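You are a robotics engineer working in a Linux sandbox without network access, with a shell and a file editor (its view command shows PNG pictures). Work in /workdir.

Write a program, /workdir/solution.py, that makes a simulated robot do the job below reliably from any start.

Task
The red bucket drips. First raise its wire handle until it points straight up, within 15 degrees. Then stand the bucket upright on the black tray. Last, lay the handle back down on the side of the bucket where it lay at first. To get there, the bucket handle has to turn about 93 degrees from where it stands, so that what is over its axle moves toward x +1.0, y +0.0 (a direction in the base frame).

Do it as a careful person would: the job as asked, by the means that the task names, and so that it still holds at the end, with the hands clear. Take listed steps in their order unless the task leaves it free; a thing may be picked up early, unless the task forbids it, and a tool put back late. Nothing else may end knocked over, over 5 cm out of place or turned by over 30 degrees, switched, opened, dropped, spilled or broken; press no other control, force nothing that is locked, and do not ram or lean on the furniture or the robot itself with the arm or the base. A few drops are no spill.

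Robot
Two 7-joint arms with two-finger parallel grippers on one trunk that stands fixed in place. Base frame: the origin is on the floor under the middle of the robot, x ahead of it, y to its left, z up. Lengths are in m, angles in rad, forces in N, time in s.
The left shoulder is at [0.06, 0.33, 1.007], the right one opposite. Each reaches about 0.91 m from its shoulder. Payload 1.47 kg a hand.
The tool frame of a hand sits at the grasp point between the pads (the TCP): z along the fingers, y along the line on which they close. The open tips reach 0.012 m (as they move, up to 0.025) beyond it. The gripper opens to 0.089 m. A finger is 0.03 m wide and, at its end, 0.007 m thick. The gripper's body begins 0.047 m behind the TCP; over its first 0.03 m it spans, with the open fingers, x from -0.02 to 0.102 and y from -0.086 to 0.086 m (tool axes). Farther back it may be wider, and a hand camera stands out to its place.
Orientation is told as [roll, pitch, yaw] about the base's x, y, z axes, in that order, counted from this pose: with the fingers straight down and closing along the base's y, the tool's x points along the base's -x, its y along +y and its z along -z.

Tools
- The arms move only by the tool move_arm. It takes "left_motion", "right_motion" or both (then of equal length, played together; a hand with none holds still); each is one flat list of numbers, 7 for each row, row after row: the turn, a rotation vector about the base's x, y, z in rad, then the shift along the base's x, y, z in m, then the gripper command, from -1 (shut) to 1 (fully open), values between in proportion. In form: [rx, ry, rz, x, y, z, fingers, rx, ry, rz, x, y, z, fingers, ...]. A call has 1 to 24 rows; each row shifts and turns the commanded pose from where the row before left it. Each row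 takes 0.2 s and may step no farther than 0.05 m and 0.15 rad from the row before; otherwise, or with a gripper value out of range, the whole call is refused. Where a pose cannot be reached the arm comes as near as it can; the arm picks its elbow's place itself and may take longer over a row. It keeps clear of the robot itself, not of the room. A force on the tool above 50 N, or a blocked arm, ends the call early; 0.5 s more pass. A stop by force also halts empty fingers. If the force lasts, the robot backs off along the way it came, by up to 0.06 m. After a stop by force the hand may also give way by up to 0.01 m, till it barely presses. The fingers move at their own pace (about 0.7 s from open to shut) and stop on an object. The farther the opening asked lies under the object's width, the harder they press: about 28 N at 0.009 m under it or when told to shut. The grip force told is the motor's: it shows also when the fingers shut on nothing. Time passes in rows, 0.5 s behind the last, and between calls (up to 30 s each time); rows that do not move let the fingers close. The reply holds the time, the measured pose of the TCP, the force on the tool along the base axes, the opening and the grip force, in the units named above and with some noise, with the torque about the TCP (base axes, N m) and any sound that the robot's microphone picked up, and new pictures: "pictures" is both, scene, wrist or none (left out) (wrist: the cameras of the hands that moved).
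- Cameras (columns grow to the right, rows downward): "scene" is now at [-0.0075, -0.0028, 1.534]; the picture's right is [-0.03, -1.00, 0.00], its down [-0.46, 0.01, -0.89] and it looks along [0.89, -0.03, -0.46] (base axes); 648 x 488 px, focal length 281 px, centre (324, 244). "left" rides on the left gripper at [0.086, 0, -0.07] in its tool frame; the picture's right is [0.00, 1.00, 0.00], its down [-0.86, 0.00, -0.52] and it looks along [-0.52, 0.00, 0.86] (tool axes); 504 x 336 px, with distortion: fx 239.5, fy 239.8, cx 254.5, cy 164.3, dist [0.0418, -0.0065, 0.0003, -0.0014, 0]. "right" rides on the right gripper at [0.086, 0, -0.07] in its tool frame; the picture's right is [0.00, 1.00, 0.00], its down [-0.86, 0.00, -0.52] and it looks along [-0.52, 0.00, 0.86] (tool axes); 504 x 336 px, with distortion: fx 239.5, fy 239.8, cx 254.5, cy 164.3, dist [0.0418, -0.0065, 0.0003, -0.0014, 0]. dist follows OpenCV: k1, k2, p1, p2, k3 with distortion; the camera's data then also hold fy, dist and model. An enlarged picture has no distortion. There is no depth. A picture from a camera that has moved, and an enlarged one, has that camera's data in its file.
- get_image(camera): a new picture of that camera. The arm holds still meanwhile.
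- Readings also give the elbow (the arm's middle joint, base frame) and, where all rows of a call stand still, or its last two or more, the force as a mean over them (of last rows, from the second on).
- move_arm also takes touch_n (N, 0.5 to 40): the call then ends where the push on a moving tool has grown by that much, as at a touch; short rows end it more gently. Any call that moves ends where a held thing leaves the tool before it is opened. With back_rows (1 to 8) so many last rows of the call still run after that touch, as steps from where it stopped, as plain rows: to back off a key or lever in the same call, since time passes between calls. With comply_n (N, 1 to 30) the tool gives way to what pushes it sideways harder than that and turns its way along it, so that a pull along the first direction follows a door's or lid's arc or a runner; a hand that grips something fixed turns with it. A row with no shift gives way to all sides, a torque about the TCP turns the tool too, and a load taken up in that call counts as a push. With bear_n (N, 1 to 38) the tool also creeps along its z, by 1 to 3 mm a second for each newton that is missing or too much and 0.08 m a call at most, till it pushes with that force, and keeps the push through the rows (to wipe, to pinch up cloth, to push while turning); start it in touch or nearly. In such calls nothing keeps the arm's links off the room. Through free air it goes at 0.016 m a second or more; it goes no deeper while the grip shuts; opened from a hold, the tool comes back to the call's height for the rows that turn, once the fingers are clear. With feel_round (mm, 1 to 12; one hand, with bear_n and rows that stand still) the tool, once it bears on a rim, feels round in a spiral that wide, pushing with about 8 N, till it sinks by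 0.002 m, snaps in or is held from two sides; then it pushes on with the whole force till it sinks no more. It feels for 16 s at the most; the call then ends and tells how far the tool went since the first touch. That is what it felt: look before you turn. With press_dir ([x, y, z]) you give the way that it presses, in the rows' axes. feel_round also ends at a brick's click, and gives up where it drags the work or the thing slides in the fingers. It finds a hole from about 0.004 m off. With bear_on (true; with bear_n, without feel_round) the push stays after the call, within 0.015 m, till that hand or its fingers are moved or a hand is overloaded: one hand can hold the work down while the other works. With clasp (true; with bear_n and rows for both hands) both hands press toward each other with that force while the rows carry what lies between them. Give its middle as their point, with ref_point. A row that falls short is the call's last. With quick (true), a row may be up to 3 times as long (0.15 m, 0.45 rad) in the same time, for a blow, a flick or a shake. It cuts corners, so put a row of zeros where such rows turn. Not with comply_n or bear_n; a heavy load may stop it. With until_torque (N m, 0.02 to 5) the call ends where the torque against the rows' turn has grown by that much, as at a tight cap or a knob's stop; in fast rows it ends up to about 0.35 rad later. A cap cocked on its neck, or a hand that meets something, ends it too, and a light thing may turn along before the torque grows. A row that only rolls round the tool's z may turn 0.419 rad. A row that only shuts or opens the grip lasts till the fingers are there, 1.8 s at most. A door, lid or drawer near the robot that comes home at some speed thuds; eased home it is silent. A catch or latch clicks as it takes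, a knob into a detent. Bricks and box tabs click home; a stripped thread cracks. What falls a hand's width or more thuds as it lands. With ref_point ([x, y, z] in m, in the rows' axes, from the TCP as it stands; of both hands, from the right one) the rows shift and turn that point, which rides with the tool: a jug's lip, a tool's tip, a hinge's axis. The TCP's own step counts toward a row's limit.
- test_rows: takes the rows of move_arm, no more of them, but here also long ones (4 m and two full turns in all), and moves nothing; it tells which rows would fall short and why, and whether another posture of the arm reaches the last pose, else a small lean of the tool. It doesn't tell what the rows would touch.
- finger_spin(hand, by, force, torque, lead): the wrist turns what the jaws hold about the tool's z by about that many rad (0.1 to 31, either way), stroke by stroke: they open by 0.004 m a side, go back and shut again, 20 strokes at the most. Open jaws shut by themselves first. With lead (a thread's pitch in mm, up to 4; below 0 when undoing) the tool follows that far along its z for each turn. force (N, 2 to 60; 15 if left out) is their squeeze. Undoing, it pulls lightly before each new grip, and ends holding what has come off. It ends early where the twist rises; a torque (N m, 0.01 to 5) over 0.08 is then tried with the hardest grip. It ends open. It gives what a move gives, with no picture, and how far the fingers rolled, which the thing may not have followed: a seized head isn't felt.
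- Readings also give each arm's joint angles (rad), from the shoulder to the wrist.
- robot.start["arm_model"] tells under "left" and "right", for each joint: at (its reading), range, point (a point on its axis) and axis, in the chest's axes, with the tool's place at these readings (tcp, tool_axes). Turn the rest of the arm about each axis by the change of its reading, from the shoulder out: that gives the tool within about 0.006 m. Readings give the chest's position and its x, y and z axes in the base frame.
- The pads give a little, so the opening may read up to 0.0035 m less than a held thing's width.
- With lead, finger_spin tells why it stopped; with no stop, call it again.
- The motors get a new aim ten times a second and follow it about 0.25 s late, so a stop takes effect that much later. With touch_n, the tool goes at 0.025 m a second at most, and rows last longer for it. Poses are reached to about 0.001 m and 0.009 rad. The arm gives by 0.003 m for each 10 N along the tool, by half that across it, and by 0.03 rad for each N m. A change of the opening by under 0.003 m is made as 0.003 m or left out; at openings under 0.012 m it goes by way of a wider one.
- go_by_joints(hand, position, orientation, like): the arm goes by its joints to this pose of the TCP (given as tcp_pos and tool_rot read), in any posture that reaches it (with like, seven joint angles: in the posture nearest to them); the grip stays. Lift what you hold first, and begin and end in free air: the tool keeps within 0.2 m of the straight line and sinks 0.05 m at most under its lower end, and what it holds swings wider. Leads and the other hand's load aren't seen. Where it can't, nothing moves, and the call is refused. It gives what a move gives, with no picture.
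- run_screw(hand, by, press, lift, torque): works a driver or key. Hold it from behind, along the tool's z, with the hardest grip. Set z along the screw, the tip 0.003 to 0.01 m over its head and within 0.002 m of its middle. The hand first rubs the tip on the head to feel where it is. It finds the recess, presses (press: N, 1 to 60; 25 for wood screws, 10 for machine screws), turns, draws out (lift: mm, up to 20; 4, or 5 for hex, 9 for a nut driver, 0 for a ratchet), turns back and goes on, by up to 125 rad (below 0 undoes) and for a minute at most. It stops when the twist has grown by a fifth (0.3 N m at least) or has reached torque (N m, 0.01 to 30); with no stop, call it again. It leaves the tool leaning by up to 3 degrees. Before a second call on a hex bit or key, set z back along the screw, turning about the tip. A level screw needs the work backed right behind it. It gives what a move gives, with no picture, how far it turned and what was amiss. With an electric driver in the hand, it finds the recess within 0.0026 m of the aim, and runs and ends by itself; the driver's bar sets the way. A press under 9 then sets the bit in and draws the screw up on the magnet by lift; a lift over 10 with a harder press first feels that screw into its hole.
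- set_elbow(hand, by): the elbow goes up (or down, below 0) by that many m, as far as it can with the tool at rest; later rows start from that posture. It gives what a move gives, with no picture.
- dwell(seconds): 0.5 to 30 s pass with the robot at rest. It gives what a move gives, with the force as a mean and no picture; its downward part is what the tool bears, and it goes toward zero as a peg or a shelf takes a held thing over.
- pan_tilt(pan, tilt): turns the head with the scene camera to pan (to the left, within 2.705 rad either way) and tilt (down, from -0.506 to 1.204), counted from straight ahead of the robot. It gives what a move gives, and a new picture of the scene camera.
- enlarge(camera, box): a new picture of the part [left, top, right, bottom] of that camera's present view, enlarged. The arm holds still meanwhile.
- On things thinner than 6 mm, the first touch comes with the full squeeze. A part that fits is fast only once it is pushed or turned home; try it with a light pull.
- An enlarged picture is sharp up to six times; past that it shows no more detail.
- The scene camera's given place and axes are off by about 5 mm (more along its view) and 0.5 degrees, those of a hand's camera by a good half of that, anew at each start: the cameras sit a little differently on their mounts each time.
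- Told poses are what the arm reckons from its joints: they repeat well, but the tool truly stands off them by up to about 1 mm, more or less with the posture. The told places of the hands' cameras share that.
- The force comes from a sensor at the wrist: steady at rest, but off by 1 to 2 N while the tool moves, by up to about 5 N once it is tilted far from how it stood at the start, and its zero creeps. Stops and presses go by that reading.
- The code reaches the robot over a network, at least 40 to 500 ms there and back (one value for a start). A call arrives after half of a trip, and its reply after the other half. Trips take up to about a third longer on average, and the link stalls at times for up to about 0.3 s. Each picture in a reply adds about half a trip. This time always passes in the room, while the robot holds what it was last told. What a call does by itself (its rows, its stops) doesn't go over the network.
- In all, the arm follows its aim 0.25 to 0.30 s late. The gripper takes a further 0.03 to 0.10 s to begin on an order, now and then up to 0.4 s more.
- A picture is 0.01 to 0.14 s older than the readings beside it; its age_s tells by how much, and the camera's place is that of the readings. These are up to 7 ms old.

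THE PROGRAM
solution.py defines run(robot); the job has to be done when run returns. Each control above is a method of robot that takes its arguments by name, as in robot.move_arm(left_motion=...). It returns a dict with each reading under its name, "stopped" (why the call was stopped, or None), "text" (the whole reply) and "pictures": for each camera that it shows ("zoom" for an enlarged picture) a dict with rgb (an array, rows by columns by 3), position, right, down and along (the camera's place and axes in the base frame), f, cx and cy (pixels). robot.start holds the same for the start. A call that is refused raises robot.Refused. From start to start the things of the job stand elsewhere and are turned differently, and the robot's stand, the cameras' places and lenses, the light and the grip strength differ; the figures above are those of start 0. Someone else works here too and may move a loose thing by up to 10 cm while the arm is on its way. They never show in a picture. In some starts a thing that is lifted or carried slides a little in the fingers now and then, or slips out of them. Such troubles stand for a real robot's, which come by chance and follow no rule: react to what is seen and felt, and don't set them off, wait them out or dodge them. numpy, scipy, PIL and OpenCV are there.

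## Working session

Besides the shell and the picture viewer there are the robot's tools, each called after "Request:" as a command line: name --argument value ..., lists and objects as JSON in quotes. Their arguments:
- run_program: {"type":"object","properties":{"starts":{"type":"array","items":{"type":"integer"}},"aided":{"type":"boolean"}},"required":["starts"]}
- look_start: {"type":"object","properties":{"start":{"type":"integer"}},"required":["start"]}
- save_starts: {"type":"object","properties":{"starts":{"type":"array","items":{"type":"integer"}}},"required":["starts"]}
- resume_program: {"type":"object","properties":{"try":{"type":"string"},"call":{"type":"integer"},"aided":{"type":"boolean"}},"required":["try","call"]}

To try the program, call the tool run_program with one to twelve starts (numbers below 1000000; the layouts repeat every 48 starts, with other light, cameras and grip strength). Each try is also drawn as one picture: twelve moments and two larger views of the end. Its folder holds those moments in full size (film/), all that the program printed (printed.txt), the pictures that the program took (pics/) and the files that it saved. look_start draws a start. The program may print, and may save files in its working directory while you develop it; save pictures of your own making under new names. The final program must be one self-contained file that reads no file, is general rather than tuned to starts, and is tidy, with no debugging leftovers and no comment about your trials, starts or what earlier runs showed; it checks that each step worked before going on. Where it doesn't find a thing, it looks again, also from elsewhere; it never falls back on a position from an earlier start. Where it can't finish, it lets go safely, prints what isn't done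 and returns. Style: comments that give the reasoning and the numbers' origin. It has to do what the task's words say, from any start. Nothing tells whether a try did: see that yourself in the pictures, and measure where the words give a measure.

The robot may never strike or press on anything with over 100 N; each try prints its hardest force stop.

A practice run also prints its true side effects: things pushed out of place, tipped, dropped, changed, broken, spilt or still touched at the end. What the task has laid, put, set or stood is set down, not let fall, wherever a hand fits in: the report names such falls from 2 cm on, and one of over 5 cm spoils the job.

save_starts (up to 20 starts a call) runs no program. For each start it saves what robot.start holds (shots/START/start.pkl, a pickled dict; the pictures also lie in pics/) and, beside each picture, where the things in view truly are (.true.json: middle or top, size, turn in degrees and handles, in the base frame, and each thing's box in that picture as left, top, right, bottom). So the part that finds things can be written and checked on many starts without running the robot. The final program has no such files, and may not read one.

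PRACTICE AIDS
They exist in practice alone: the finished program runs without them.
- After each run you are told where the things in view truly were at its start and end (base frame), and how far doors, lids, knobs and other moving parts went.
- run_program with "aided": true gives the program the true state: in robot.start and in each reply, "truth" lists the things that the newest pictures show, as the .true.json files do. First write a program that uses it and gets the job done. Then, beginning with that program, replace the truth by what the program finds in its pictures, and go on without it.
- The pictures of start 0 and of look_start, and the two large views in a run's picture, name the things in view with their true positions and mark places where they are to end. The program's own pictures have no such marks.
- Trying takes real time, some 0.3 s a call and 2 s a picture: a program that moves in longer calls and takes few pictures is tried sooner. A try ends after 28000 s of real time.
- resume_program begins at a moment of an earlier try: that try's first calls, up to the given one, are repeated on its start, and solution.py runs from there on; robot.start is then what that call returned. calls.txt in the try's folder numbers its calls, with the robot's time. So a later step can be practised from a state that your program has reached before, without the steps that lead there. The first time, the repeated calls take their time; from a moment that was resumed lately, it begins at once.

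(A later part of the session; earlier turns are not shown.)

View /workdir/v/m1.png

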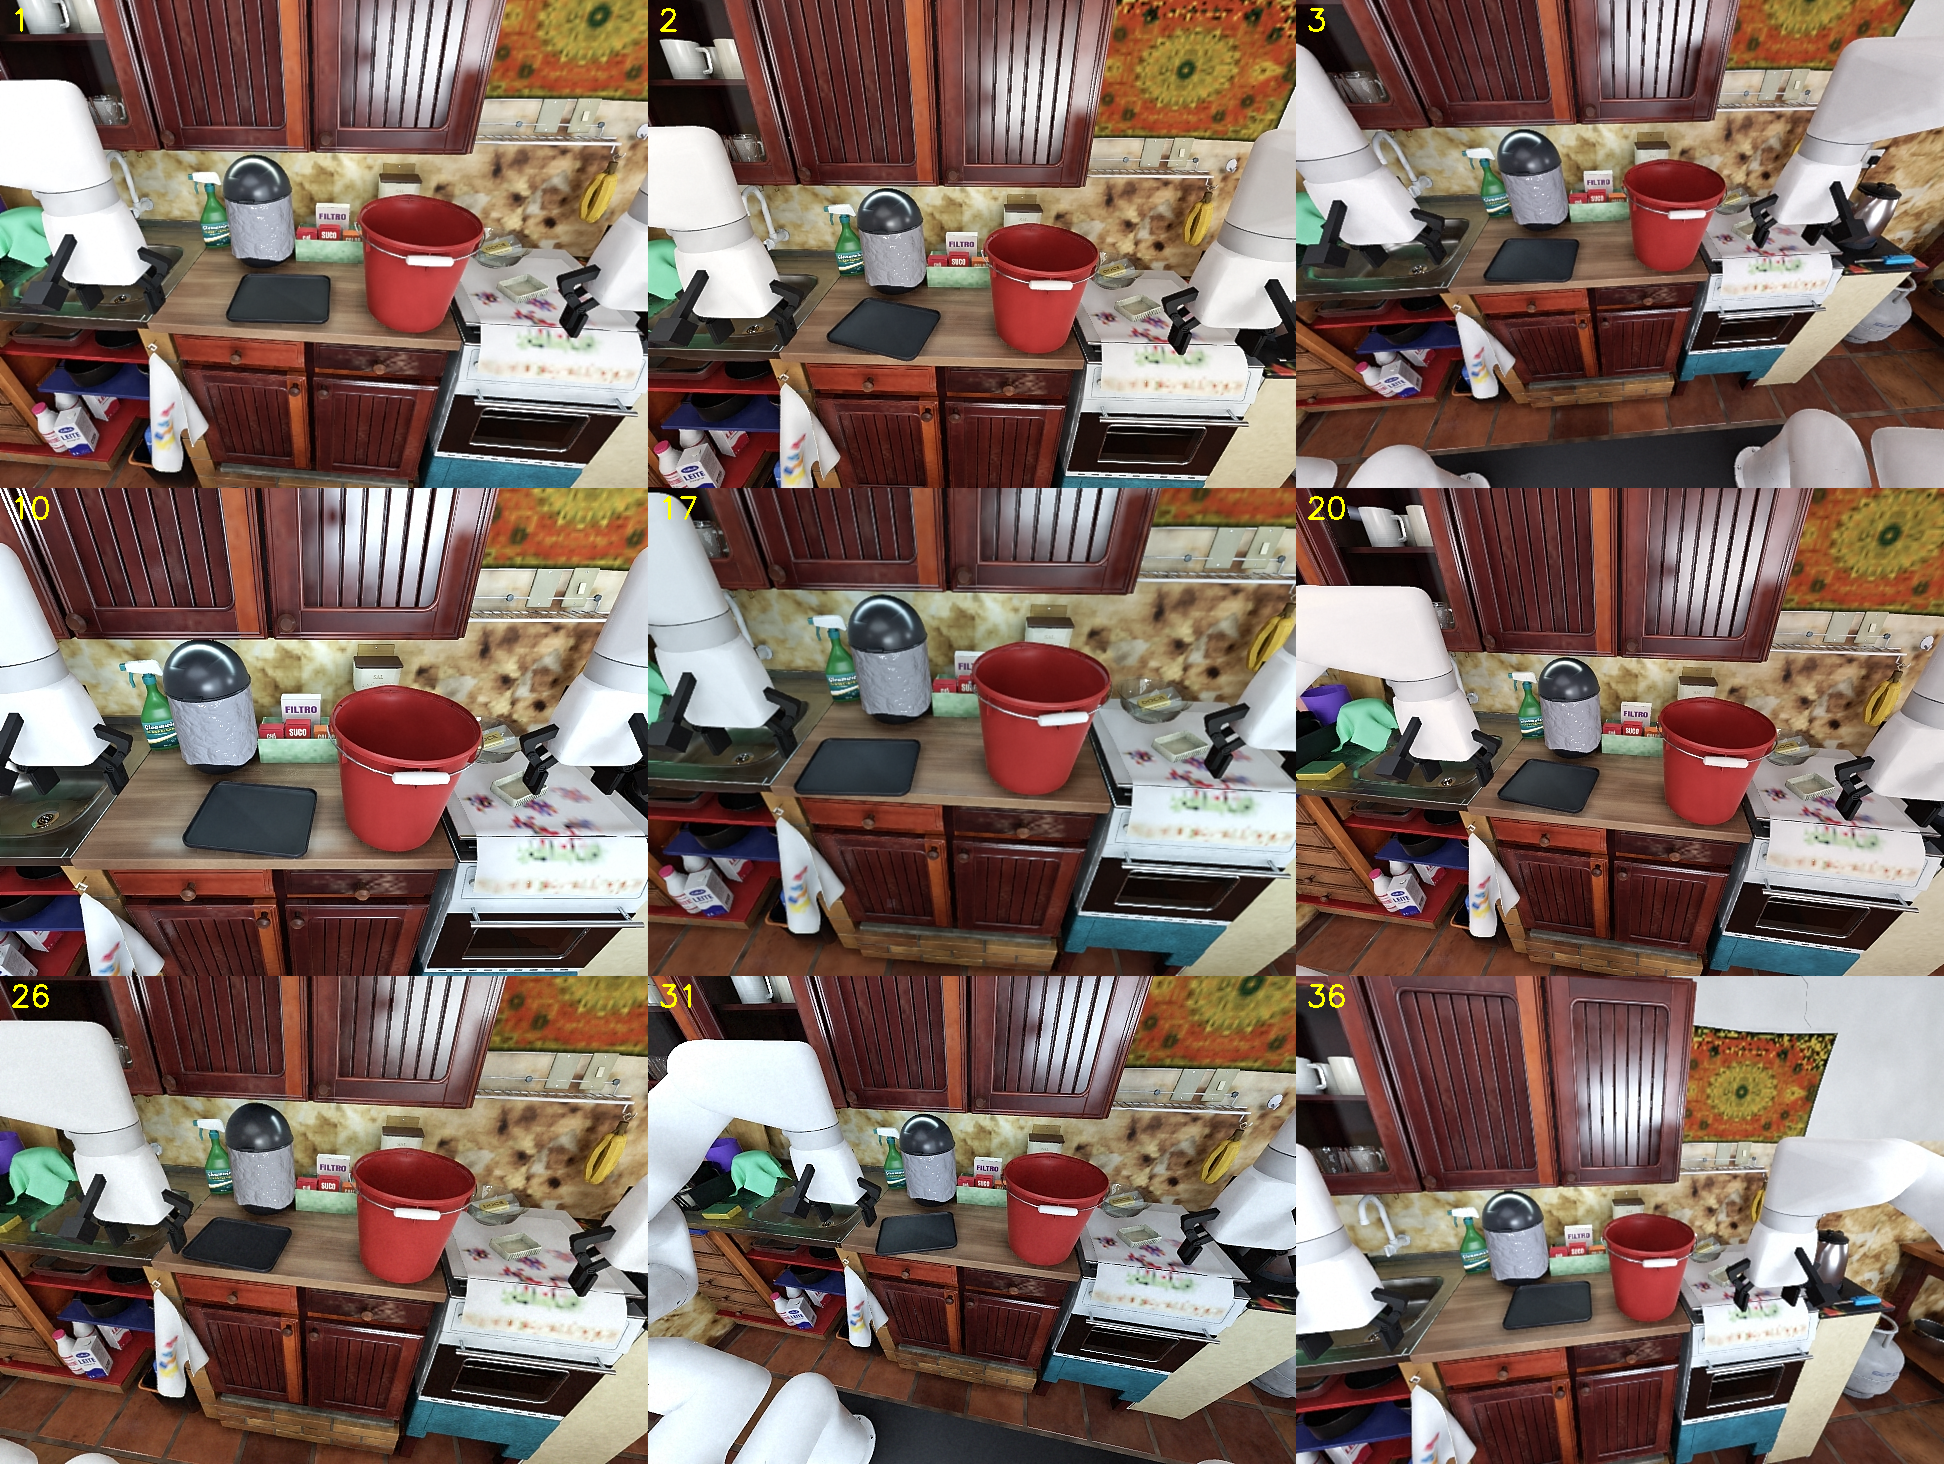

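View /workdir/v/z0.png

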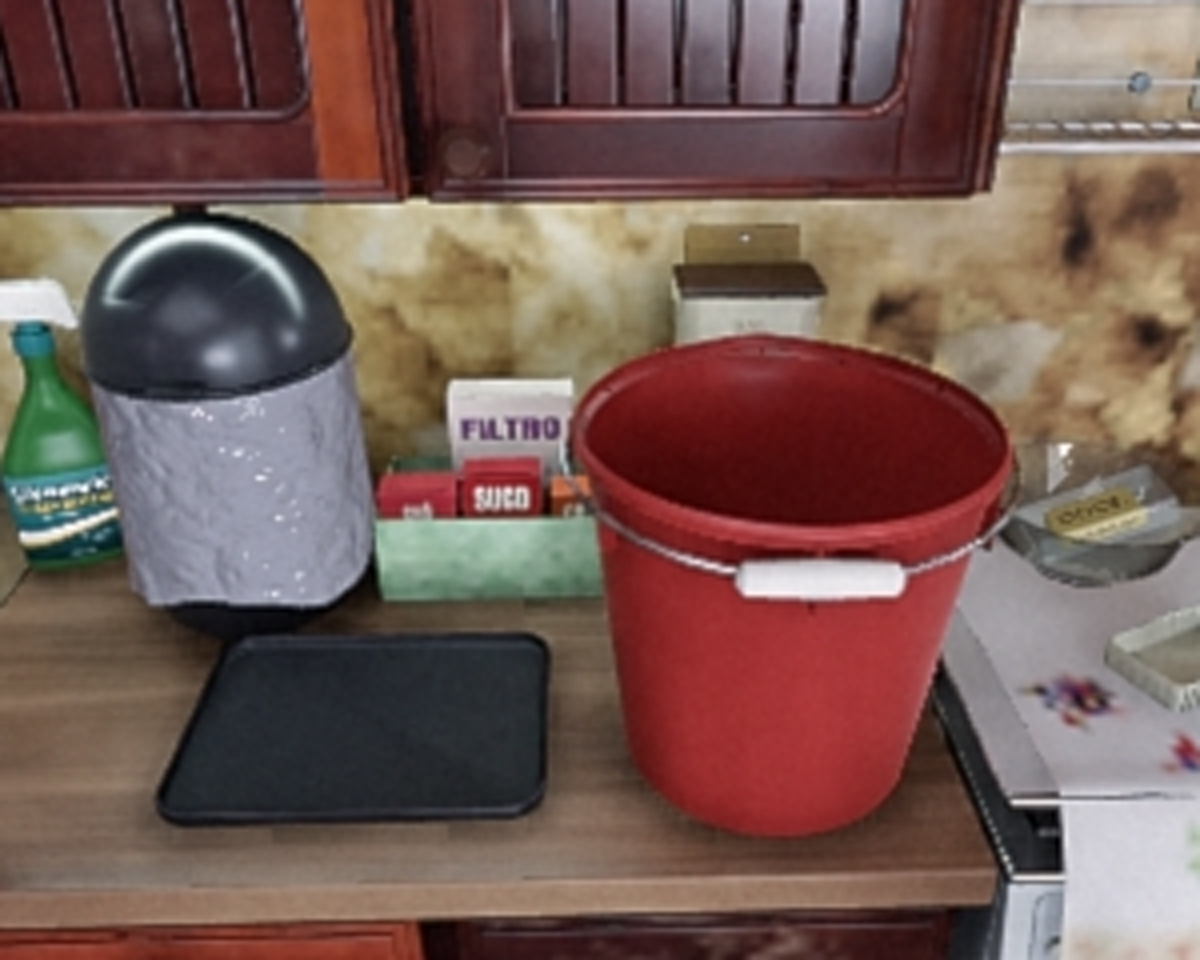

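Request:
look_start --start 26

```text
time_s: 0.0
left_tcp_pos: [0.3272, 0.3302, 1.2296]
left_tool_rot: [0.0, 0.0, 0.002]
left_ft_force: [0.0, 0.0, 0.0]
left_ft_torque: [0.0, 0.0, 0.0]
left_opening: 0.0888
left_gripper_force: 0.1
left_joint angles: [1.52, -0.895, -0.571, 1.693, -0.541, 2.183, -2.335]
left_elbow: [0.0779, 0.532, 1.2249]
right_tcp_pos: [0.3274, -0.3294, 1.2295]
right_tool_rot: [0.0, 0.0, -0.004]
right_ft_force: [0.0, 0.0, 0.0]
right_ft_torque: [0.0, 0.0, 0.0]
right_opening: 0.0888
right_gripper_force: 0.1
right_joint angles: [1.054, -0.7, -0.497, 1.731, -0.349, 2.023, -2.637]
right_elbow: [0.006, -0.4759, 1.2608]
chest position: [0.0, 0.0, 1.007]
chest axes: [[1.0, 0.0, 0.0], [0.0, 1.0, 0.0], [0.0, 0.0, 1.0]]
head pan, tilt: [0.148, 0.593]
pictures: runs/004_start26/pics/000_scene.png, runs/004_start26/pics/000_right.png, runs/004_start26/pics/000_left.png
```

```bash
cd /workdir; cat > tri.py <<'E'
import pickle, json, numpy as np, cv2
# triangulate static features across starts (stand shift known from igniter button)
def load(i):
    s=pickle.load(open(f'shots/{i}/start.pkl','rb'))
    t={x['name']:x for x in json.load(open(f'shots/{i}/pics/000_scene.true.json'))['things']}
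    return s,t
for i in range(48):
    s,t=load(i)
    p=s['pictures']['scene']
    print(i,t.get('butter dish',{}).get('centre'),t.get('igniter button',{}).get('centre'),p['position'],p['f'],p['rgb'].shape,s['pictures']['left']['f'],s['pictures']['left']['rgb'].shape,s['left_tcp_pos'],s['right_tcp_pos'], p.get('dist'))
E
python3 tri.py
```

```text
0 [0.675, -0.465, 0.989] [0.495, -0.312, 0.887] [-0.0075 -0.0028  1.534 ] 281.3 (488, 648, 3) 239.5 (336, 504, 3) [0.3272, 0.3293, 1.2298] [0.3276, -0.3305, 1.2291] None
1 None [0.545, -0.312, 0.887] [-0.0086  0.0071  1.5305] 317.2 (488, 648, 3) 239.5 (336, 504, 3) [0.3271, 0.3299, 1.2293] [0.3269, -0.33, 1.2295] None
2 None [0.545, -0.312, 0.887] [-0.0068  0.0026  1.5376] 300.0 (488, 648, 3) 239.5 (336, 504, 3) [0.3267, 0.3296, 1.2291] [0.3269, -0.3304, 1.229] None
3 None [0.495, -0.362, 0.887] [-0.0139 -0.0061  1.5153] 249.8 (488, 648, 3) 239.5 (336, 504, 3) [0.3278, 0.3311, 1.2296] [0.3271, -0.3297, 1.2297] None
4 None None [-0.008  -0.0031  1.5319] 271.5 (488, 648, 3) 239.5 (336, 504, 3) [0.3265, 0.3305, 1.2299] [0.3267, -0.3299, 1.2292] None
5 None [0.495, -0.362, 0.887] [-0.0106 -0.0019  1.5229] 301.6 (488, 648, 3) 239.5 (336, 504, 3) [0.3272, 0.3303, 1.2298] [0.3273, -0.3299, 1.2296] None
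6 None [0.545, -0.312, 0.887] [-0.0093  0.0041  1.5272] 295.9 (488, 648, 3) 239.5 (336, 504, 3) [0.3271, 0.3309, 1.2292] [0.3274, -0.3298, 1.2287] None
7 None [0.495, -0.362, 0.887] [-0.0113 -0.0094  1.5223] 273.7 (488, 648, 3) 239.5 (336, 504, 3) [0.3271, 0.3303, 1.2294] [0.3271, -0.3303, 1.2294] None
8 [0.675, -0.465, 0.989] [0.495, -0.312, 0.887] [-0.0114  0.0039  1.521 ] 272.1 (488, 648, 3) 239.5 (336, 504, 3) [0.3269, 0.3303, 1.2303] [0.3271, -0.33, 1.2294] None
9 [0.675, -0.465, 0.989] [0.495, -0.312, 0.887] [-0.0128  0.0025  1.5175] 333.1 (488, 648, 3) 239.5 (336, 504, 3) [0.3269, 0.3299, 1.2287] [0.3269, -0.3299, 1.2294] None
10 [0.575, -0.465, 0.989] [0.395, -0.312, 0.887] [-9.6000e-03 -2.0000e-04  1.5262e+00] 327.1 (488, 648, 3) 239.5 (336, 504, 3) [0.3274, 0.3294, 1.2302] [0.3269, -0.3302, 1.2295] None
11 [0.675, -0.465, 0.989] [0.495, -0.312, 0.887] [-0.0136 -0.01    1.5168] 275.1 (488, 648, 3) 239.5 (336, 504, 3) [0.327, 0.3305, 1.2294] [0.3271, -0.33, 1.2294] None
12 None None [-0.0083  0.0171  1.5377] 242.7 (488, 648, 3) 239.5 (336, 504, 3) [0.3272, 0.3303, 1.2297] [0.3268, -0.3301, 1.2295] None
13 None [0.545, -0.362, 0.887] [-0.0116 -0.0096  1.5218] 252.7 (488, 648, 3) 239.5 (336, 504, 3) [0.3267, 0.3305, 1.2299] [0.3271, -0.3303, 1.2293] None
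14 [0.675, -0.415, 0.989] None [-0.0101  0.0122  1.5271] 255.4 (488, 648, 3) 239.5 (336, 504, 3) [0.3274, 0.3301, 1.2297] [0.3271, -0.3309, 1.2291] None
15 None [0.495, -0.362, 0.887] [-0.0077 -0.0068  1.5341] 309.6 (488, 648, 3) 239.5 (336, 504, 3) [0.3271, 0.3307, 1.2294] [0.3271, -0.33, 1.2292] None
16 [0.675, -0.415, 0.989] [0.495, -0.262, 0.887] [-0.0084  0.0099  1.532 ] 328.4 (488, 648, 3) 239.5 (336, 504, 3) [0.3269, 0.3305, 1.2292] [0.327, -0.33, 1.2295] None
17 [0.675, -0.465, 0.989] [0.495, -0.312, 0.887] [-0.0124  0.0072  1.519 ] 335.8 (488, 648, 3) 239.5 (336, 504, 3) [0.3277, 0.3308, 1.2301] [0.3269, -0.33, 1.2296] None
18 [0.675, -0.465, 0.989] [0.495, -0.312, 0.887] [-0.0102  0.0048  1.5247] 271.5 (488, 648, 3) 239.5 (336, 504, 3) [0.3271, 0.3302, 1.2298] [0.327, -0.3301, 1.2298] None
19 [0.675, -0.465, 0.989] [0.495, -0.312, 0.887] [-0.0103 -0.0153  1.5277] 302.3 (488, 648, 3) 239.5 (336, 504, 3) [0.327, 0.3305, 1.2294] [0.327, -0.3298, 1.2295] None
20 [0.675, -0.465, 0.989] [0.495, -0.312, 0.887] [-0.0092  0.012   1.5299] 272.9 (488, 648, 3) 239.5 (336, 504, 3) [0.327, 0.33, 1.2295] [0.3272, -0.3301, 1.2296] None
21 [0.675, -0.415, 0.989] None [-0.0108  0.0036  1.5228] 257.1 (488, 648, 3) 239.5 (336, 504, 3) [0.3271, 0.3301, 1.2293] [0.3267, -0.3304, 1.2292] None
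22 None [0.545, -0.312, 0.887] [-0.0115 -0.0042  1.5207] 327.6 (488, 648, 3) 239.5 (336, 504, 3) [0.3269, 0.3305, 1.2295] [0.3272, -0.33, 1.2293] None
23 [0.675, -0.465, 0.989] [0.495, -0.312, 0.887] [-0.0124  0.0022  1.5185] 330.7 (488, 648, 3) 239.5 (336, 504, 3) [0.3268, 0.3295, 1.2291] [0.3269, -0.3299, 1.2294] None
24 None [0.545, -0.312, 0.887] [-0.0117 -0.0078  1.5209] 276.6 (488, 648, 3) 239.5 (336, 504, 3) [0.3267, 0.3302, 1.2296] [0.3268, -0.33, 1.2295] None
25 None None [-0.009  -0.0069  1.5277] 243.7 (488, 648, 3) 239.5 (336, 504, 3) [0.3267, 0.3299, 1.2297] [0.327, -0.3296, 1.2296] None
26 None None [-0.0114  0.0135  1.5234] 313.4 (488, 648, 3) 239.5 (336, 504, 3) [0.3272, 0.3302, 1.2296] [0.3274, -0.3294, 1.2295] None
27 None [0.545, -0.362, 0.887] [-0.0106 -0.0078  1.5242] 317.4 (488, 648, 3) 239.5 (336, 504, 3) [0.3272, 0.3298, 1.2295] [0.3271, -0.3304, 1.2295] None
28 None [0.545, -0.362, 0.887] [-0.0125  0.0021  1.5179] 294.6 (488, 648, 3) 239.5 (336, 504, 3) [0.3274, 0.3307, 1.2293] [0.3268, -0.3302, 1.2289] None
29 [0.675, -0.415, 0.989] [0.495, -0.262, 0.887] [-0.0079  0.0038  1.5324] 249.6 (488, 648, 3) 239.5 (336, 504, 3) [0.327, 0.3297, 1.2292] [0.327, -0.33, 1.2294] None
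30 None None [-0.0067 -0.0062  1.5391] 264.7 (488, 648, 3) 239.5 (336, 504, 3) [0.327, 0.3303, 1.2296] [0.3269, -0.3297, 1.2293] None
31 [0.675, -0.415, 0.989] None [-0.0138  0.0153  1.518 ] 243.9 (488, 648, 3) 239.5 (336, 504, 3) [0.3273, 0.3302, 1.2296] [0.3268, -0.3296, 1.2291] None
32 None [0.545, -0.312, 0.887] [-0.0082 -0.0042  1.5314] 274.9 (488, 648, 3) 239.5 (336, 504, 3) [0.3272, 0.33, 1.2296] [0.3272, -0.3303, 1.2292] None
33 None [0.545, -0.312, 0.887] [-0.0088  0.0041  1.5292] 335.3 (488, 648, 3) 239.5 (336, 504, 3) [0.3275, 0.3306, 1.23] [0.327, -0.33, 1.2295] None
34 None [0.495, -0.362, 0.887] [-0.0134 -0.0194  1.5209] 323.3 (488, 648, 3) 239.5 (336, 504, 3) [0.3274, 0.33, 1.2293] [0.3268, -0.3297, 1.2294] None
35 None [0.545, -0.362, 0.887] [-0.0078  0.0017  1.5326] 289.6 (488, 648, 3) 239.5 (336, 504, 3) [0.3275, 0.3309, 1.2299] [0.3267, -0.3302, 1.2294] None
36 None [0.545, -0.362, 0.887] [-0.007  -0.0138  1.5422] 256.5 (488, 648, 3) 239.5 (336, 504, 3) [0.327, 0.3304, 1.2294] [0.3266, -0.3298, 1.2294] None
37 [0.625, -0.415, 0.989] [0.445, -0.262, 0.887] [-0.015  -0.0078  1.5131] 273.4 (488, 648, 3) 239.5 (336, 504, 3) [0.3267, 0.3307, 1.2298] [0.3269, -0.3301, 1.2292] None
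38 [0.675, -0.415, 0.989] None [-0.0151  0.0135  1.5145] 254.2 (488, 648, 3) 239.5 (336, 504, 3) [0.3273, 0.3302, 1.2295] [0.3269, -0.3303, 1.2292] None
39 None [0.545, -0.312, 0.887] [-0.0122 -0.0079  1.5195] 326.6 (488, 648, 3) 239.5 (336, 504, 3) [0.327, 0.3306, 1.2298] [0.3268, -0.3297, 1.2289] None
40 None [0.495, -0.362, 0.887] [-0.0145 -0.0192  1.5181] 247.2 (488, 648, 3) 239.5 (336, 504, 3) [0.327, 0.3301, 1.2295] [0.3267, -0.33, 1.2295] None
41 None [0.545, -0.362, 0.887] [-0.0092 -0.0017  1.5275] 315.5 (488, 648, 3) 239.5 (336, 504, 3) [0.3272, 0.3309, 1.2296] [0.3269, -0.3299, 1.2295] None
42 None [0.545, -0.362, 0.887] [-0.0093 -0.0027  1.5269] 305.7 (488, 648, 3) 239.5 (336, 504, 3) [0.3274, 0.3308, 1.2293] [0.3269, -0.3303, 1.2296] None
43 None [0.545, -0.312, 0.887] [-1.1000e-02  7.0000e-04  1.5219e+00] 315.7 (488, 648, 3) 239.5 (336, 504, 3) [0.327, 0.331, 1.2294] [0.3273, -0.3301, 1.2293] None
44 None [0.545, -0.312, 0.887] [-0.0092 -0.0101  1.5292] 327.5 (488, 648, 3) 239.5 (336, 504, 3) [0.327, 0.3305, 1.2297] [0.327, -0.3301, 1.2293] None
45 [0.675, -0.465, 0.989] [0.495, -0.312, 0.887] [-0.0127  0.0016  1.5175] 327.2 (488, 648, 3) 239.5 (336, 504, 3) [0.327, 0.3301, 1.2292] [0.3271, -0.3303, 1.2286] None
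46 None [0.495, -0.362, 0.887] [-0.0114 -0.0099  1.5223] 297.3 (488, 648, 3) 239.5 (336, 504, 3) [0.3271, 0.3302, 1.2296] [0.3272, -0.3302, 1.2293] None
47 None [0.495, -0.362, 0.887] [-0.0142 -0.0017  1.5143] 241.5 (488, 648, 3) 239.5 (336, 504, 3) [0.327, 0.3303, 1.2298] [0.3266, -0.3298, 1.2294] None
```

View /workdir/runs/004_start26/pics/000_scene.png

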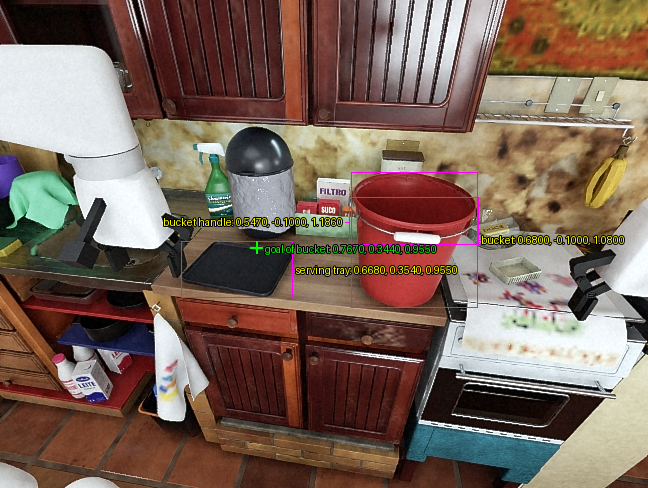

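```bash
cd /workdir; cat > kin.py <<'E'
import pickle, numpy as np
from scipy.spatial.transform import Rotation as Rot
from scipy.optimize import least_squares
S=pickle.load(open('/workdir/shots/0/start.pkl','rb'))
class Arm:
    def __init__(s,m):
        s.at=np.array(m['at']); s.rng=np.array(m['range']); s.p=np.array(m['point'])+[0,0,1.007]; s.a=np.array(m['axis']); s.a/=np.linalg.norm(s.a,axis=1)[:,None]
        s.tcp=np.array(m['tcp'])+[0,0,1.007]; s.R=np.array(m['tool_axes']).T
    def fk(s,q,full=False):
        R=np.eye(3); t=np.zeros(3); P=[];A=[]
        for i in range(7):
            P.append(R@s.p[i]+t); A.append(R@s.a[i])
            k=s.a[i]; th=q[i]-s.at[i]
            K=np.array([[0,-k[2],k[1]],[k[2],0,-k[0]],[-k[1],k[0],0]])
            Ri=np.eye(3)+np.sin(th)*K+(1-np.cos(th))*K@K
            t=t+R@(s.p[i]-Ri@s.p[i]); R=R@Ri
        if full: return R@s.tcp+t,R@s.R,np.array(P),np.array(A)
        return R@s.tcp+t,R@s.R
    def ik(s,p,R,q0,n=60,margin=0.05):
        q=np.array(q0,float)
        lo=s.rng[:,0]+margin; hi=s.rng[:,1]-margin
        for _ in range(n):
            pp,RR,P,A=s.fk(q,True)
            e=np.r_[p-pp,0.3*Rot.from_matrix(R@RR.T).as_rotvec()]
            if np.linalg.norm(e)<2e-4: break
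            J=np.vstack([np.cross(A,pp-P).T,0.3*A.T])
            free=np.ones(7,bool)
            for _ in range(3):
                Jf=J*free
                dq=Jf.T@np.linalg.solve(Jf@Jf.T+1e-4*np.eye(6),e)
                bad=((q<=lo)&(dq<0))|((q>=hi)&(dq>0))
                if not bad.any(): break
                free&=~bad
            m=np.abs(dq).max()
            if m>0.3: dq*=0.3/m
            q=np.clip(q+dq,lo,hi)
        return q,np.linalg.norm(e)
L=Arm(S['arm_model']['left']); Rr=Arm(S['arm_model']['right'])
def tool(yaw,pitch,side):
    # fingers along yaw, pitched down by pitch, closing in the vertical plane; camera on side (+1 left)
    z=np.array([np.cos(yaw)*np.cos(pitch),np.sin(yaw)*np.cos(pitch),-np.sin(pitch)])
    x=side*np.array([-np.sin(yaw),np.cos(yaw),0])
    return np.column_stack([x,np.cross(z,x),z])
if __name__=='__main__':
    rng=np.random.default_rng(0)
    def reach(A,p,R):
        best=9
        for k in range(6):
            q0=A.at if k==0 else rng.uniform(A.rng[:,0],A.rng[:,1])
            q,e=A.ik(np.array(p),R,q0)
            best=min(best,e)
            if e<1e-3: break
        return best
    for name,A,p in [('R bucket far',Rr,[.68,-.1,1.37]),('L bucket far',L,[.68,-.2,1.37]),('L bucket far',L,[.68,-.1,1.37]),('R tray',Rr,[.66,.165,1.37]),('R tray',Rr,[.66,.26,1.37]),('L tray',L,[.68,.2,1.37]),('R mid',Rr,[.66,0,1.37])]:
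        print(name,p)
        for pitch in (-20,0,15,30,45,60,75):
            print('  pitch',pitch,' '.join('%4d:%3d'%(y,1000*reach(A,p,tool(np.radians(y),np.radians(pitch),1))) for y in (-60,-45,-30,-15,0,15,30,45,60)))
E
python3 kin.py
```

```text
R bucket far [0.68, -0.1, 1.37]
  pitch -20  -60:  0  -45:  0  -30:  0  -15:  0    0:  0   15:  0   30:  0   45:  0   60:  0
  pitch 0  -60: 31  -45:  0  -30:  0  -15:  0    0:  0   15:  0   30:  0   45:  0   60:  0
  pitch 15  -60: 57  -45: 14  -30:  0  -15:  0    0:  0   15:  0   30:  0   45:  0   60:  0
  pitch 30  -60: 90  -45: 59  -30: 12  -15:  0    0:  0   15:  0   30:  0   45:  0   60:  0
  pitch 45  -60:114  -45:102  -30: 66  -15: 34    0: 13   15:  1   30:  2   45: 12   60: 46
  pitch 60  -60:133  -45:120  -30: 89  -15: 80    0: 71   15: 62   30: 59   45: 79   60: 72
  pitch 75  -60:147  -45:147  -30:134  -15:119    0:120   15:123   30:127   45:120   60:123
L bucket far [0.68, -0.2, 1.37]
  pitch -20  -60:  0  -45:  0  -30:  0  -15:  0    0: 13   15: 47   30: 88   45:133   60:179
  pitch 0  -60:  0  -45:  0  -30:  0  -15:  1    0: 67   15: 69   30:106   45:169   60:212
  pitch 15  -60: 21  -45: 12  -30: 16  -15: 32    0: 63   15: 94   30:155   45:189   60:224
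  pitch 30  -60: 57  -45: 54  -30: 57  -15:179    0: 96   15:154   30:177   45:214   60:306
  pitch 45  -60:109  -45: 97  -30:105  -15:114    0:135   15:177   30:211   45:219   60:286
  pitch 60  -60:186  -45:152  -30:144  -15:170    0:210   15:187   30:238   45:259   60:284
  pitch 75  -60:195  -45:239  -30:275  -15:199    0:210   15:274   30:241   45:271   60:273
L bucket far [0.68, -0.1, 1.37]
  pitch -20  -60:  0  -45:  0  -30:  0  -15:  0    0:  0   15:  0   30: 20   45: 68   60:116
  pitch 0  -60:  0  -45:  0  -30:  0  -15:  0    0: 19   15: 54   30: 46   45: 92   60:158
  pitch 15  -60:  0  -45:  0  -30:  0  -15:  0    0:  0   15: 37   30: 79   45:133   60:174
  pitch 30  -60: 23  -45: 11  -30:  8  -15: 20    0: 43   15: 77   30:125   45:172   60:200
  pitch 45  -60: 76  -45: 61  -30: 57  -15: 76    0: 95   15:109   30:132   45:183   60:205
  pitch 60  -60:126  -45:115  -30:121  -15:109    0:136   15:153   30:227   45:196   60:202
  pitch 75  -60:209  -45:172  -30:184  -15:176    0:165   15:170   30:192   45:201   60:227
R tray [0.66, 0.165, 1.37]
  pitch -20  -60:155  -45:102  -30: 57  -15:  9    0:  0   15:  0   30:  0   45:  0   60:  0
  pitch 0  -60:196  -45:139  -30: 80  -15: 35    0:  0   15:  0   30:  0   45:  0   60:  0
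  pitch 15  -60:206  -45:160  -30: 99  -15: 68    0: 30   15:  0   30:  0   45:  0   60:  0
  pitch 30  -60:214  -45:183  -30:134  -15:115    0: 69   15: 41   30: 28   45: 24   60: 35
  pitch 45  -60:229  -45:232  -30:184  -15:138    0: 98   15: 89   30: 75   45: 70   60: 84
  pitch 60  -60:263  -45:255  -30:182  -15:183    0:156   15:122   30:139   45:134   60:132
  pitch 75  -60:277  -45:244  -30:242  -15:200    0:181   15:195   30:174   45:178   60:186
R tray [0.66, 0.26, 1.37]
  pitch -20  -60:209  -45:163  -30:109  -15: 77    0: 43   15: 16   30: 10   45: 28   60: 12
  pitch 0  -60:271  -45:196  -30:149  -15: 93    0: 63   15: 30   30: 16   45: 12   60: 18
  pitch 15  -60:275  -45:199  -30:162  -15:128    0: 96   15: 58   30: 39   45: 32   60: 38
  pitch 30  -60:288  -45:232  -30:189  -15:164    0:140   15: 97   30: 72   45: 68   60: 71
  pitch 45  -60:317  -45:248  -30:247  -15:213    0:164   15:151   30:125   45:114   60:116
  pitch 60  -60:302  -45:275  -30:240  -15:231    0:216   15:174   30:158   45:172   60:179
  pitch 75  -60:323  -45:286  -30:275  -15:262    0:224   15:209   30:233   45:232   60:212
L tray [0.68, 0.2, 1.37]
  pitch -20  -60:  0  -45:  0  -30:  0  -15:  0    0:  0   15:  0   30:  0   45:  0   60:  0
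  pitch 0  -60: 41  -45:  0  -30:  0  -15:  0    0:  0   15:  0   30:  0   45:  0   60:  0
  pitch 15  -60:  0  -45:  0  -30:  0  -15:  0    0:  0   15:  0   30:  0   45:  0   60: 19
  pitch 30  -60:  0  -45:  0  -30:  0  -15: 50    0:  0   15:  0   30:  0   45: 12   60: 51
  pitch 45  -60: 30  -45:  8  -30: 60  -15:  0    0:  0   15:  0   30: 24   45: 54   60: 89
  pitch 60  -60: 81  -45: 79  -30: 51  -15: 46    0: 41   15: 71   30: 67   45:110   60:123
  pitch 75  -60:122  -45:122  -30:111  -15:106    0:113   15:162   30:121   45:167   60:146
R mid [0.66, 0, 1.37]
  pitch -20  -60: 44  -45:  0  -30:  0  -15:  0    0:  0   15:  0   30:  0   45:  0   60:  0
  pitch 0  -60: 73  -45: 28  -30:  0  -15:  0    0:  0   15:  0   30:  0   45:  0   60:  0
  pitch 15  -60:112  -45: 57  -30: 11  -15:  0    0:  0   15:  0   30:  0   45:  0   60:  0
  pitch 30  -60:136  -45: 95  -30: 42  -15: 12    0:  0   15:  0   30:  0   45:  0   60:  0
  pitch 45  -60:177  -45:142  -30: 95  -15: 56    0: 39   15: 19   30: 14   45: 22   60: 39
  pitch 60  -60:194  -45:163  -30:120  -15:126    0: 78   15: 78   30: 73   45: 72   60: 80
  pitch 75  -60:180  -45:184  -30:161  -15:141    0:138   15:143   30:134   45:147   60:134
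```

```bash
cd /workdir; cat > post.py <<'E'
from kin import *
np.set_printoptions(precision=2,suppress=True,linewidth=200)
from scipy.spatial.transform import Slerp
def follow(A,q,p1,R1,n=30):
    p0,R0=A.fk(q); sl=Slerp([0,1],Rot.from_matrix([R0,R1])); worst=0
    for t in np.linspace(0,1,n)[1:]:
        q,e=A.ik(p0+(p1-p0)*t,sl(t).as_matrix(),q); worst=max(worst,e)
    return q,worst
for nm,A,ps in (('R',Rr,[([.42,-.15,1.185],0),([.32,-.15,1.185],0),([.42,-.15,1.185],20)]),('L',L,[([.45,.2,1.34],0),([.45,.1,1.34],-30)])):
  for p,y in ps:
    for side in (1,-1):
        q,w=follow(A,A.at,np.array(p),tool(np.radians(y),0,side))
        _,_,P,_=A.fk(q,True)
        print(nm,p,y,side,q,'%.3f'%w,'elbow',P[3],'wrist',P[4])
print(Rr.p,Rr.tcp)
# all postures
rng=np.random.default_rng(0)
for side in (1,-1):
    out=[]
    for k in range(40):
        q,e=Rr.ik(np.array([.45,-.15,1.185]),tool(0,0,side),rng.uniform(Rr.rng[:,0],Rr.rng[:,1]))
        if e<1e-3:
            _,_,P,_=Rr.fk(q,True); out.append(np.r_[q,P[3],P[4]])
    out=np.array(out); print(side); print(out[np.argsort(out[:,0])])
E
python3 post.py
```

```text
R [0.42, -0.15, 1.185] 0 1 [-0.37 -1.27  0.78  2.9  -0.26 -0.23 -0.58] 0.000 elbow [-0.18 -0.2   1.13] wrist [ 0.17 -0.21  1.14]
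R [0.42, -0.15, 1.185] 0 -1 [ 1.19 -0.93 -0.26  2.75 -1.92  1.11 -2.85] 0.000 elbow [-0.   -0.53  1.22] wrist [ 0.17 -0.22  1.21]
R [0.32, -0.15, 1.185] 0 1 [ 0.13 -1.63  0.72  3.01 -0.23  0.27 -0.63] 0.000 elbow [-0.24 -0.33  1.03] wrist [ 0.07 -0.21  1.14]
R [0.32, -0.15, 1.185] 0 -1 [ 1.35 -1.14  0.05  2.88 -1.56  1.36 -2.98] 0.000 elbow [ 0.   -0.57  1.18] wrist [ 0.07 -0.23  1.2 ]
R [0.42, -0.15, 1.185] 20 1 [ 0.1  -0.82  0.35  2.98 -0.   -0.62 -1.32] 0.000 elbow [-0.12 -0.33  1.24] wrist [ 0.19 -0.25  1.11]
R [0.42, -0.15, 1.185] 20 -1 [ 0.98 -1.05 -0.45  2.75 -2.27  0.49 -2.8 ] 0.006 elbow [-0.05 -0.54  1.19] wrist [ 0.21 -0.3   1.21]
L [0.45, 0.2, 1.34] 0 1 [-0.25 -0.87  0.27  2.37 -1.5  -0.07 -3.  ] 0.051 elbow [-0.12  0.27  1.23] wrist [0.22 0.27 1.33]
L [0.45, 0.2, 1.34] 0 -1 [ 0.81 -0.88 -0.19  2.38 -1.64  0.68 -0.11] 0.000 elbow [-0.07  0.48  1.23] wrist [0.2  0.28 1.33]
L [0.45, 0.1, 1.34] -30 1 [ 0.66 -0.65 -0.26  2.19 -1.88 -0.08 -2.99] 0.061 elbow [-0.04  0.42  1.27] wrist [0.27 0.29 1.35]
L [0.45, 0.1, 1.34] -30 -1 [ 0.26 -0.64 -0.03  2.32 -1.22 -0.31 -0.38] 0.000 elbow [-0.07  0.37  1.27] wrist [0.27 0.28 1.31]
[[ 0.06 -0.33  1.01]
 [ 0.06 -0.33  1.01]
 [-0.03 -0.49  1.23]
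 [ 0.01 -0.48  1.26]
 [ 0.26 -0.37  1.48]
 [ 0.26 -0.37  1.48]
 [ 0.33 -0.33  1.38]] [ 0.33 -0.33  1.23]
1
[[-3.    0.44 -2.37  2.64  1.21 -0.89 -2.16 -0.03 -0.31  1.29  0.2  -0.11  1.12]
 [-2.71  0.78 -2.98  2.64 -1.93  0.59  0.56 -0.1  -0.39  1.25  0.2  -0.21  1.23]
 [-2.27  0.79  3.    2.67 -1.97  0.86  0.43 -0.04 -0.47  1.25  0.2  -0.22  1.22]
 [-2.26  0.79  2.99  2.67 -1.97  0.86  0.42 -0.04 -0.47  1.25  0.2  -0.22  1.22]
 [-1.45  1.1   2.5   2.74 -2.15  1.45  0.14  0.12 -0.57  1.18  0.2  -0.23  1.2 ]
 [-1.41  1.13  2.48  2.74 -2.17  1.49  0.12  0.13 -0.57  1.17  0.2  -0.23  1.19]
 [-1.14  1.37  2.36  2.77 -2.34  1.75 -0.06  0.21 -0.57  1.1   0.2  -0.23  1.18]
 [-1.04  0.5   2.21  2.55  1.06 -1.54 -2.54  0.15 -0.41  1.28  0.2  -0.09  1.14]
 [-1.04  1.48  2.33  2.79 -2.43  1.85 -0.16  0.24 -0.56  1.07  0.2  -0.23  1.17]
 [-0.94  1.59  2.3   2.81 -2.54  1.93 -0.26  0.26 -0.54  1.04  0.2  -0.22  1.17]
 [-0.83  1.73  2.26  2.82 -2.7   2.02 -0.4   0.29 -0.52  0.99  0.2  -0.22  1.16]
 [-0.65  1.96  2.22  2.84 -3.    2.1  -0.66  0.31 -0.47  0.93  0.2  -0.21  1.14]
 [-0.56 -1.17  1.05  2.42  2.64 -0.05  3.   -0.14 -0.15  1.15  0.2  -0.07  1.2 ]
 [-0.56 -1.17  1.05  2.42  2.64 -0.05  3.   -0.14 -0.15  1.15  0.2  -0.07  1.2 ]
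 [-0.54 -1.12  0.96  2.38  2.98 -0.07  2.56 -0.13 -0.16  1.16  0.2  -0.09  1.23]
 [-0.52 -1.1   0.88  2.38 -3.   -0.07  2.19 -0.13 -0.17  1.17  0.2  -0.11  1.25]
 [-0.52 -1.1   0.88  2.38 -3.   -0.07  2.19 -0.13 -0.17  1.17  0.2  -0.11  1.25]
 [ 0.39 -0.79  0.18  2.64 -1.93  0.56  0.57 -0.1  -0.39  1.25  0.2  -0.21  1.23]
 [ 2.15 -0.53 -0.96  2.54  1.05 -1.56 -2.56  0.16 -0.41  1.27  0.2  -0.09  1.14]
 [ 2.21  1.48 -2.43  2.67 -1.18 -0.67  0.43 -0.08 -0.08  1.07  0.2  -0.22  1.22]
 [ 2.58  1.17 -2.09  2.42  2.63 -0.05  3.   -0.14 -0.15  1.15  0.2  -0.07  1.2 ]
 [ 2.91  0.95 -2.58  2.56 -2.06  0.13  0.95 -0.14 -0.25  1.21  0.2  -0.19  1.25]]
-1
[[-3.    0.44 -2.37  2.64  1.21 -0.89  0.98 -0.03 -0.31  1.29  0.2  -0.11  1.12]
 [-1.05  1.46  2.33  2.79 -2.42  1.83  3.    0.24 -0.56  1.08  0.2  -0.23  1.17]
 [-0.98  0.54  2.18  2.54  1.04 -1.57  0.58  0.17 -0.41  1.27  0.2  -0.09  1.14]
 [-0.98  0.54  2.17  2.54  1.04 -1.58  0.57  0.17 -0.41  1.27  0.2  -0.09  1.14]
 [-0.88  1.66  2.28  2.81 -2.62  1.98  2.81  0.28 -0.53  1.01  0.2  -0.22  1.16]
 [-0.7  -1.58  1.15  2.6   1.96  0.3   0.84 -0.13 -0.1   1.03  0.2  -0.1   1.13]
 [-0.66 -1.46  1.15  2.58  2.01  0.19  0.72 -0.14 -0.12  1.06  0.2  -0.09  1.13]
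 [-0.6  -1.29  1.13  2.51  2.21  0.04  0.41 -0.14 -0.14  1.11  0.2  -0.08  1.15]
 [-0.43 -1.07  0.98  2.83  0.42 -0.34  2.   -0.14 -0.19  1.17  0.2  -0.18  1.12]
 [-0.27 -0.97  0.59  2.54 -2.1   0.1  -2.14 -0.14 -0.24  1.21  0.2  -0.19  1.25]
 [-0.23 -0.72  1.03  2.69  1.14 -0.6   1.22 -0.1  -0.25  1.25  0.2  -0.12  1.11]
 [ 0.65 -0.31  0.33  2.61  1.19 -1.08  0.87  0.02 -0.34  1.3   0.2  -0.1   1.13]
 [ 1.44 -0.31 -0.38  2.58  1.15 -1.28  0.76  0.07 -0.37  1.3   0.2  -0.09  1.13]
 [ 1.55 -1.01 -0.57  2.72 -2.1   1.33 -2.94  0.08 -0.55  1.2   0.2  -0.22  1.2 ]
 [ 2.09 -1.47 -0.81  2.79 -2.42  1.84  3.    0.24 -0.56  1.07  0.2  -0.23  1.17]
 [ 2.1  -1.47 -0.81  2.79 -2.42  1.84  3.    0.24 -0.56  1.07  0.2  -0.23  1.17]
 [ 2.1  -1.48 -0.81  2.79 -2.43  1.85  2.99  0.24 -0.56  1.07  0.2  -0.23  1.17]
 [ 2.18 -0.56 -0.98  2.54  1.04 -1.59  0.56  0.17 -0.41  1.27  0.2  -0.09  1.14]
 [ 2.36 -1.78 -0.89  2.83 -2.76  2.05  2.68  0.3  -0.51  0.98  0.2  -0.22  1.15]
 [ 2.36 -1.79 -0.89  2.83 -2.77  2.05  2.68  0.3  -0.51  0.97  0.2  -0.22  1.15]
 [ 2.38 -1.81 -0.9   2.83 -2.79  2.06  2.66  0.3  -0.5   0.97  0.2  -0.22  1.15]
 [ 2.42  1.33 -2.41  2.74 -0.99 -0.46 -3.   -0.12 -0.12  1.12  0.2  -0.23  1.2 ]
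 [ 2.57  1.19 -2.06  2.44  2.51 -0.04  0.02 -0.14 -0.15  1.14  0.2  -0.07  1.18]
 [ 2.65  1.07 -2.34  2.41 -2.72 -0.06 -1.31 -0.13 -0.18  1.18  0.2  -0.13  1.26]
 [ 2.67  1.07 -2.37  2.42 -2.64 -0.05 -1.42 -0.14 -0.19  1.18  0.2  -0.14  1.26]
 [ 2.68  1.13 -2.22  2.84  0.1  -0.33  2.27 -0.15 -0.18  1.16  0.2  -0.2   1.13]]
```

```bash
cd /workdir; cat > lib0.py <<'E'
import numpy as np, pickle
from scipy.spatial.transform import Rotation as Rot
R0=np.diag([-1.,1,-1])
def tool(yaw,pitch,side):
    z=np.array([np.cos(yaw)*np.cos(pitch),np.sin(yaw)*np.cos(pitch),-np.sin(pitch)])
    x=side*np.array([-np.sin(yaw),np.cos(yaw),0])
    return np.column_stack([x,np.cross(z,x),z])
def rpy(R): return list(Rot.from_matrix(R@R0).as_euler('xyz'))
class H:
    def __init__(s,robot):
        s.r=robot; s.last=robot.start; s.g={'left':1,'right':1}; s.log=[]
    def note(s,o,tag=''):
        s.last={**s.last,**o}; s.log.append((tag,o))
        print(tag,'t',o.get('time_s'),o.get('stopped'),*[(h,o[h+'_tcp_pos'],o[h+'_tool_rot'],o[h+'_ft_force'],o[h+'_ft_torque'],o[h+'_opening'],o[h+'_joint angles']) for h in s.show if h+'_tcp_pos' in o])
        for t in o.get('truth',[]) or []:
            if t['name'].startswith('bucket'): print('     ',{k:v for k,v in t.items() if k in('centre','now','yaw','tilt','handles')})
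        return o
    show=['right']
    def pose(s,h):
        return np.array(s.last[h+'_tcp_pos']),Rot.from_euler('xyz',s.last[h+'_tool_rot']).as_matrix()@R0
    def path(s,h,pts,g=None,step=.03,rstep=.1,tag='',**kw):
        if g is not None: s.g[h]=g
        p,R=s.pose(h); rows=[]
        for p1,R1 in pts:
            rv=Rot.from_matrix(R1@R.T).as_rotvec(); d=np.array(p1)-p
            n=int(max(1,np.ceil(np.linalg.norm(d)/step),np.ceil(np.linalg.norm(rv)/rstep)))
            rows+=[list(rv/n)+list(d/n)+[s.g[h]]]*n; p,R=np.array(p1),R1
        kw.setdefault('pictures','none')
        for i in range(0,len(rows),24):
            k=dict(kw)
            if i+24<len(rows): k['pictures']='none'
            o=s.note(s.r.move_arm(**{h+'_motion':[float(x) for r in rows[i:i+24] for x in r]},**k),tag)
            if o['stopped']: break
        return o
    def grip(s,h,g,tag='grip',**kw):
        s.g[h]=g; kw.setdefault('pictures','none')
        return s.note(s.r.move_arm(**{h+'_motion':[0,0,0,0,0,0,g]},**kw),tag)
    def zoom(s,cam,box,tag='zoom'):
        o=s.r.enlarge(camera=cam,box=[int(b) for b in box]); s.log.append((tag,o)); return o
    def save(s):
        pickle.dump(s.log,open('log.pkl','wb'))
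def proj(c,P):
    d=np.array(P)-c['position']; z=d@c['along']
    return np.stack([c['cx']+c['f']*(d@c['right'])/z,c['cy']+c['f']*(d@c['down'])/z],-1)
E
cat lib0.py > solution.py; cat >> solution.py <<'E'
def run(robot):
    h=H(robot)
    print(robot.start['truth'])
    T={t['name']:t for t in robot.start['truth']}
    o=h.zoom('scene',[300,200,440,345]); print({k:v for k,v in o['pictures']['zoom'].items() if k!='rgb'},o['pictures']['zoom']['rgb'].shape, o.keys())
    h.zoom('scene',[180,170,330,345])
    h.zoom('scene',[320,240,428,321])
    G=np.array(T['bucket handle']['handles'][0]); C=np.array(T['bucket handle']['pivot'])
    u=C-G; u[2]=0; u/=np.linalg.norm(u); yaw=np.arctan2(u[1],u[0])
    R=tool(yaw,0,1)
    o=h.note(robot.go_by_joints(hand='right',position=list(G-0.12*u),orientation=rpy(R),like=[1.2,-.9,-.26,2.7,-1.95,1.1,.3]),'joints'); print(o['text'])
    h.grip('right',0,pictures='both')
    h.path('right',[(G-0.05*u,R)],pictures='both')
    h.zoom('right',[130,80,380,336])
    # left hand looks from the side
    h.show=['left']
    RL=tool(np.radians(-60),0,-1)
    h.note(robot.go_by_joints(hand='left',position=[.42,.10,1.2],orientation=rpy(RL),like=[0.81,-0.88,-0.19,2.38,-1.64,0.68,-0.11]),'joints')
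    h.grip('left',1,pictures='both')
    h.show=['right']
    for g in (1,-0.2,-0.55,-1):
        h.grip('right',g)
        h.note(robot.get_image(camera='left'))
        h.note(robot.get_image(camera='right'))
    h.save()
E
```

```text
(no output)
```

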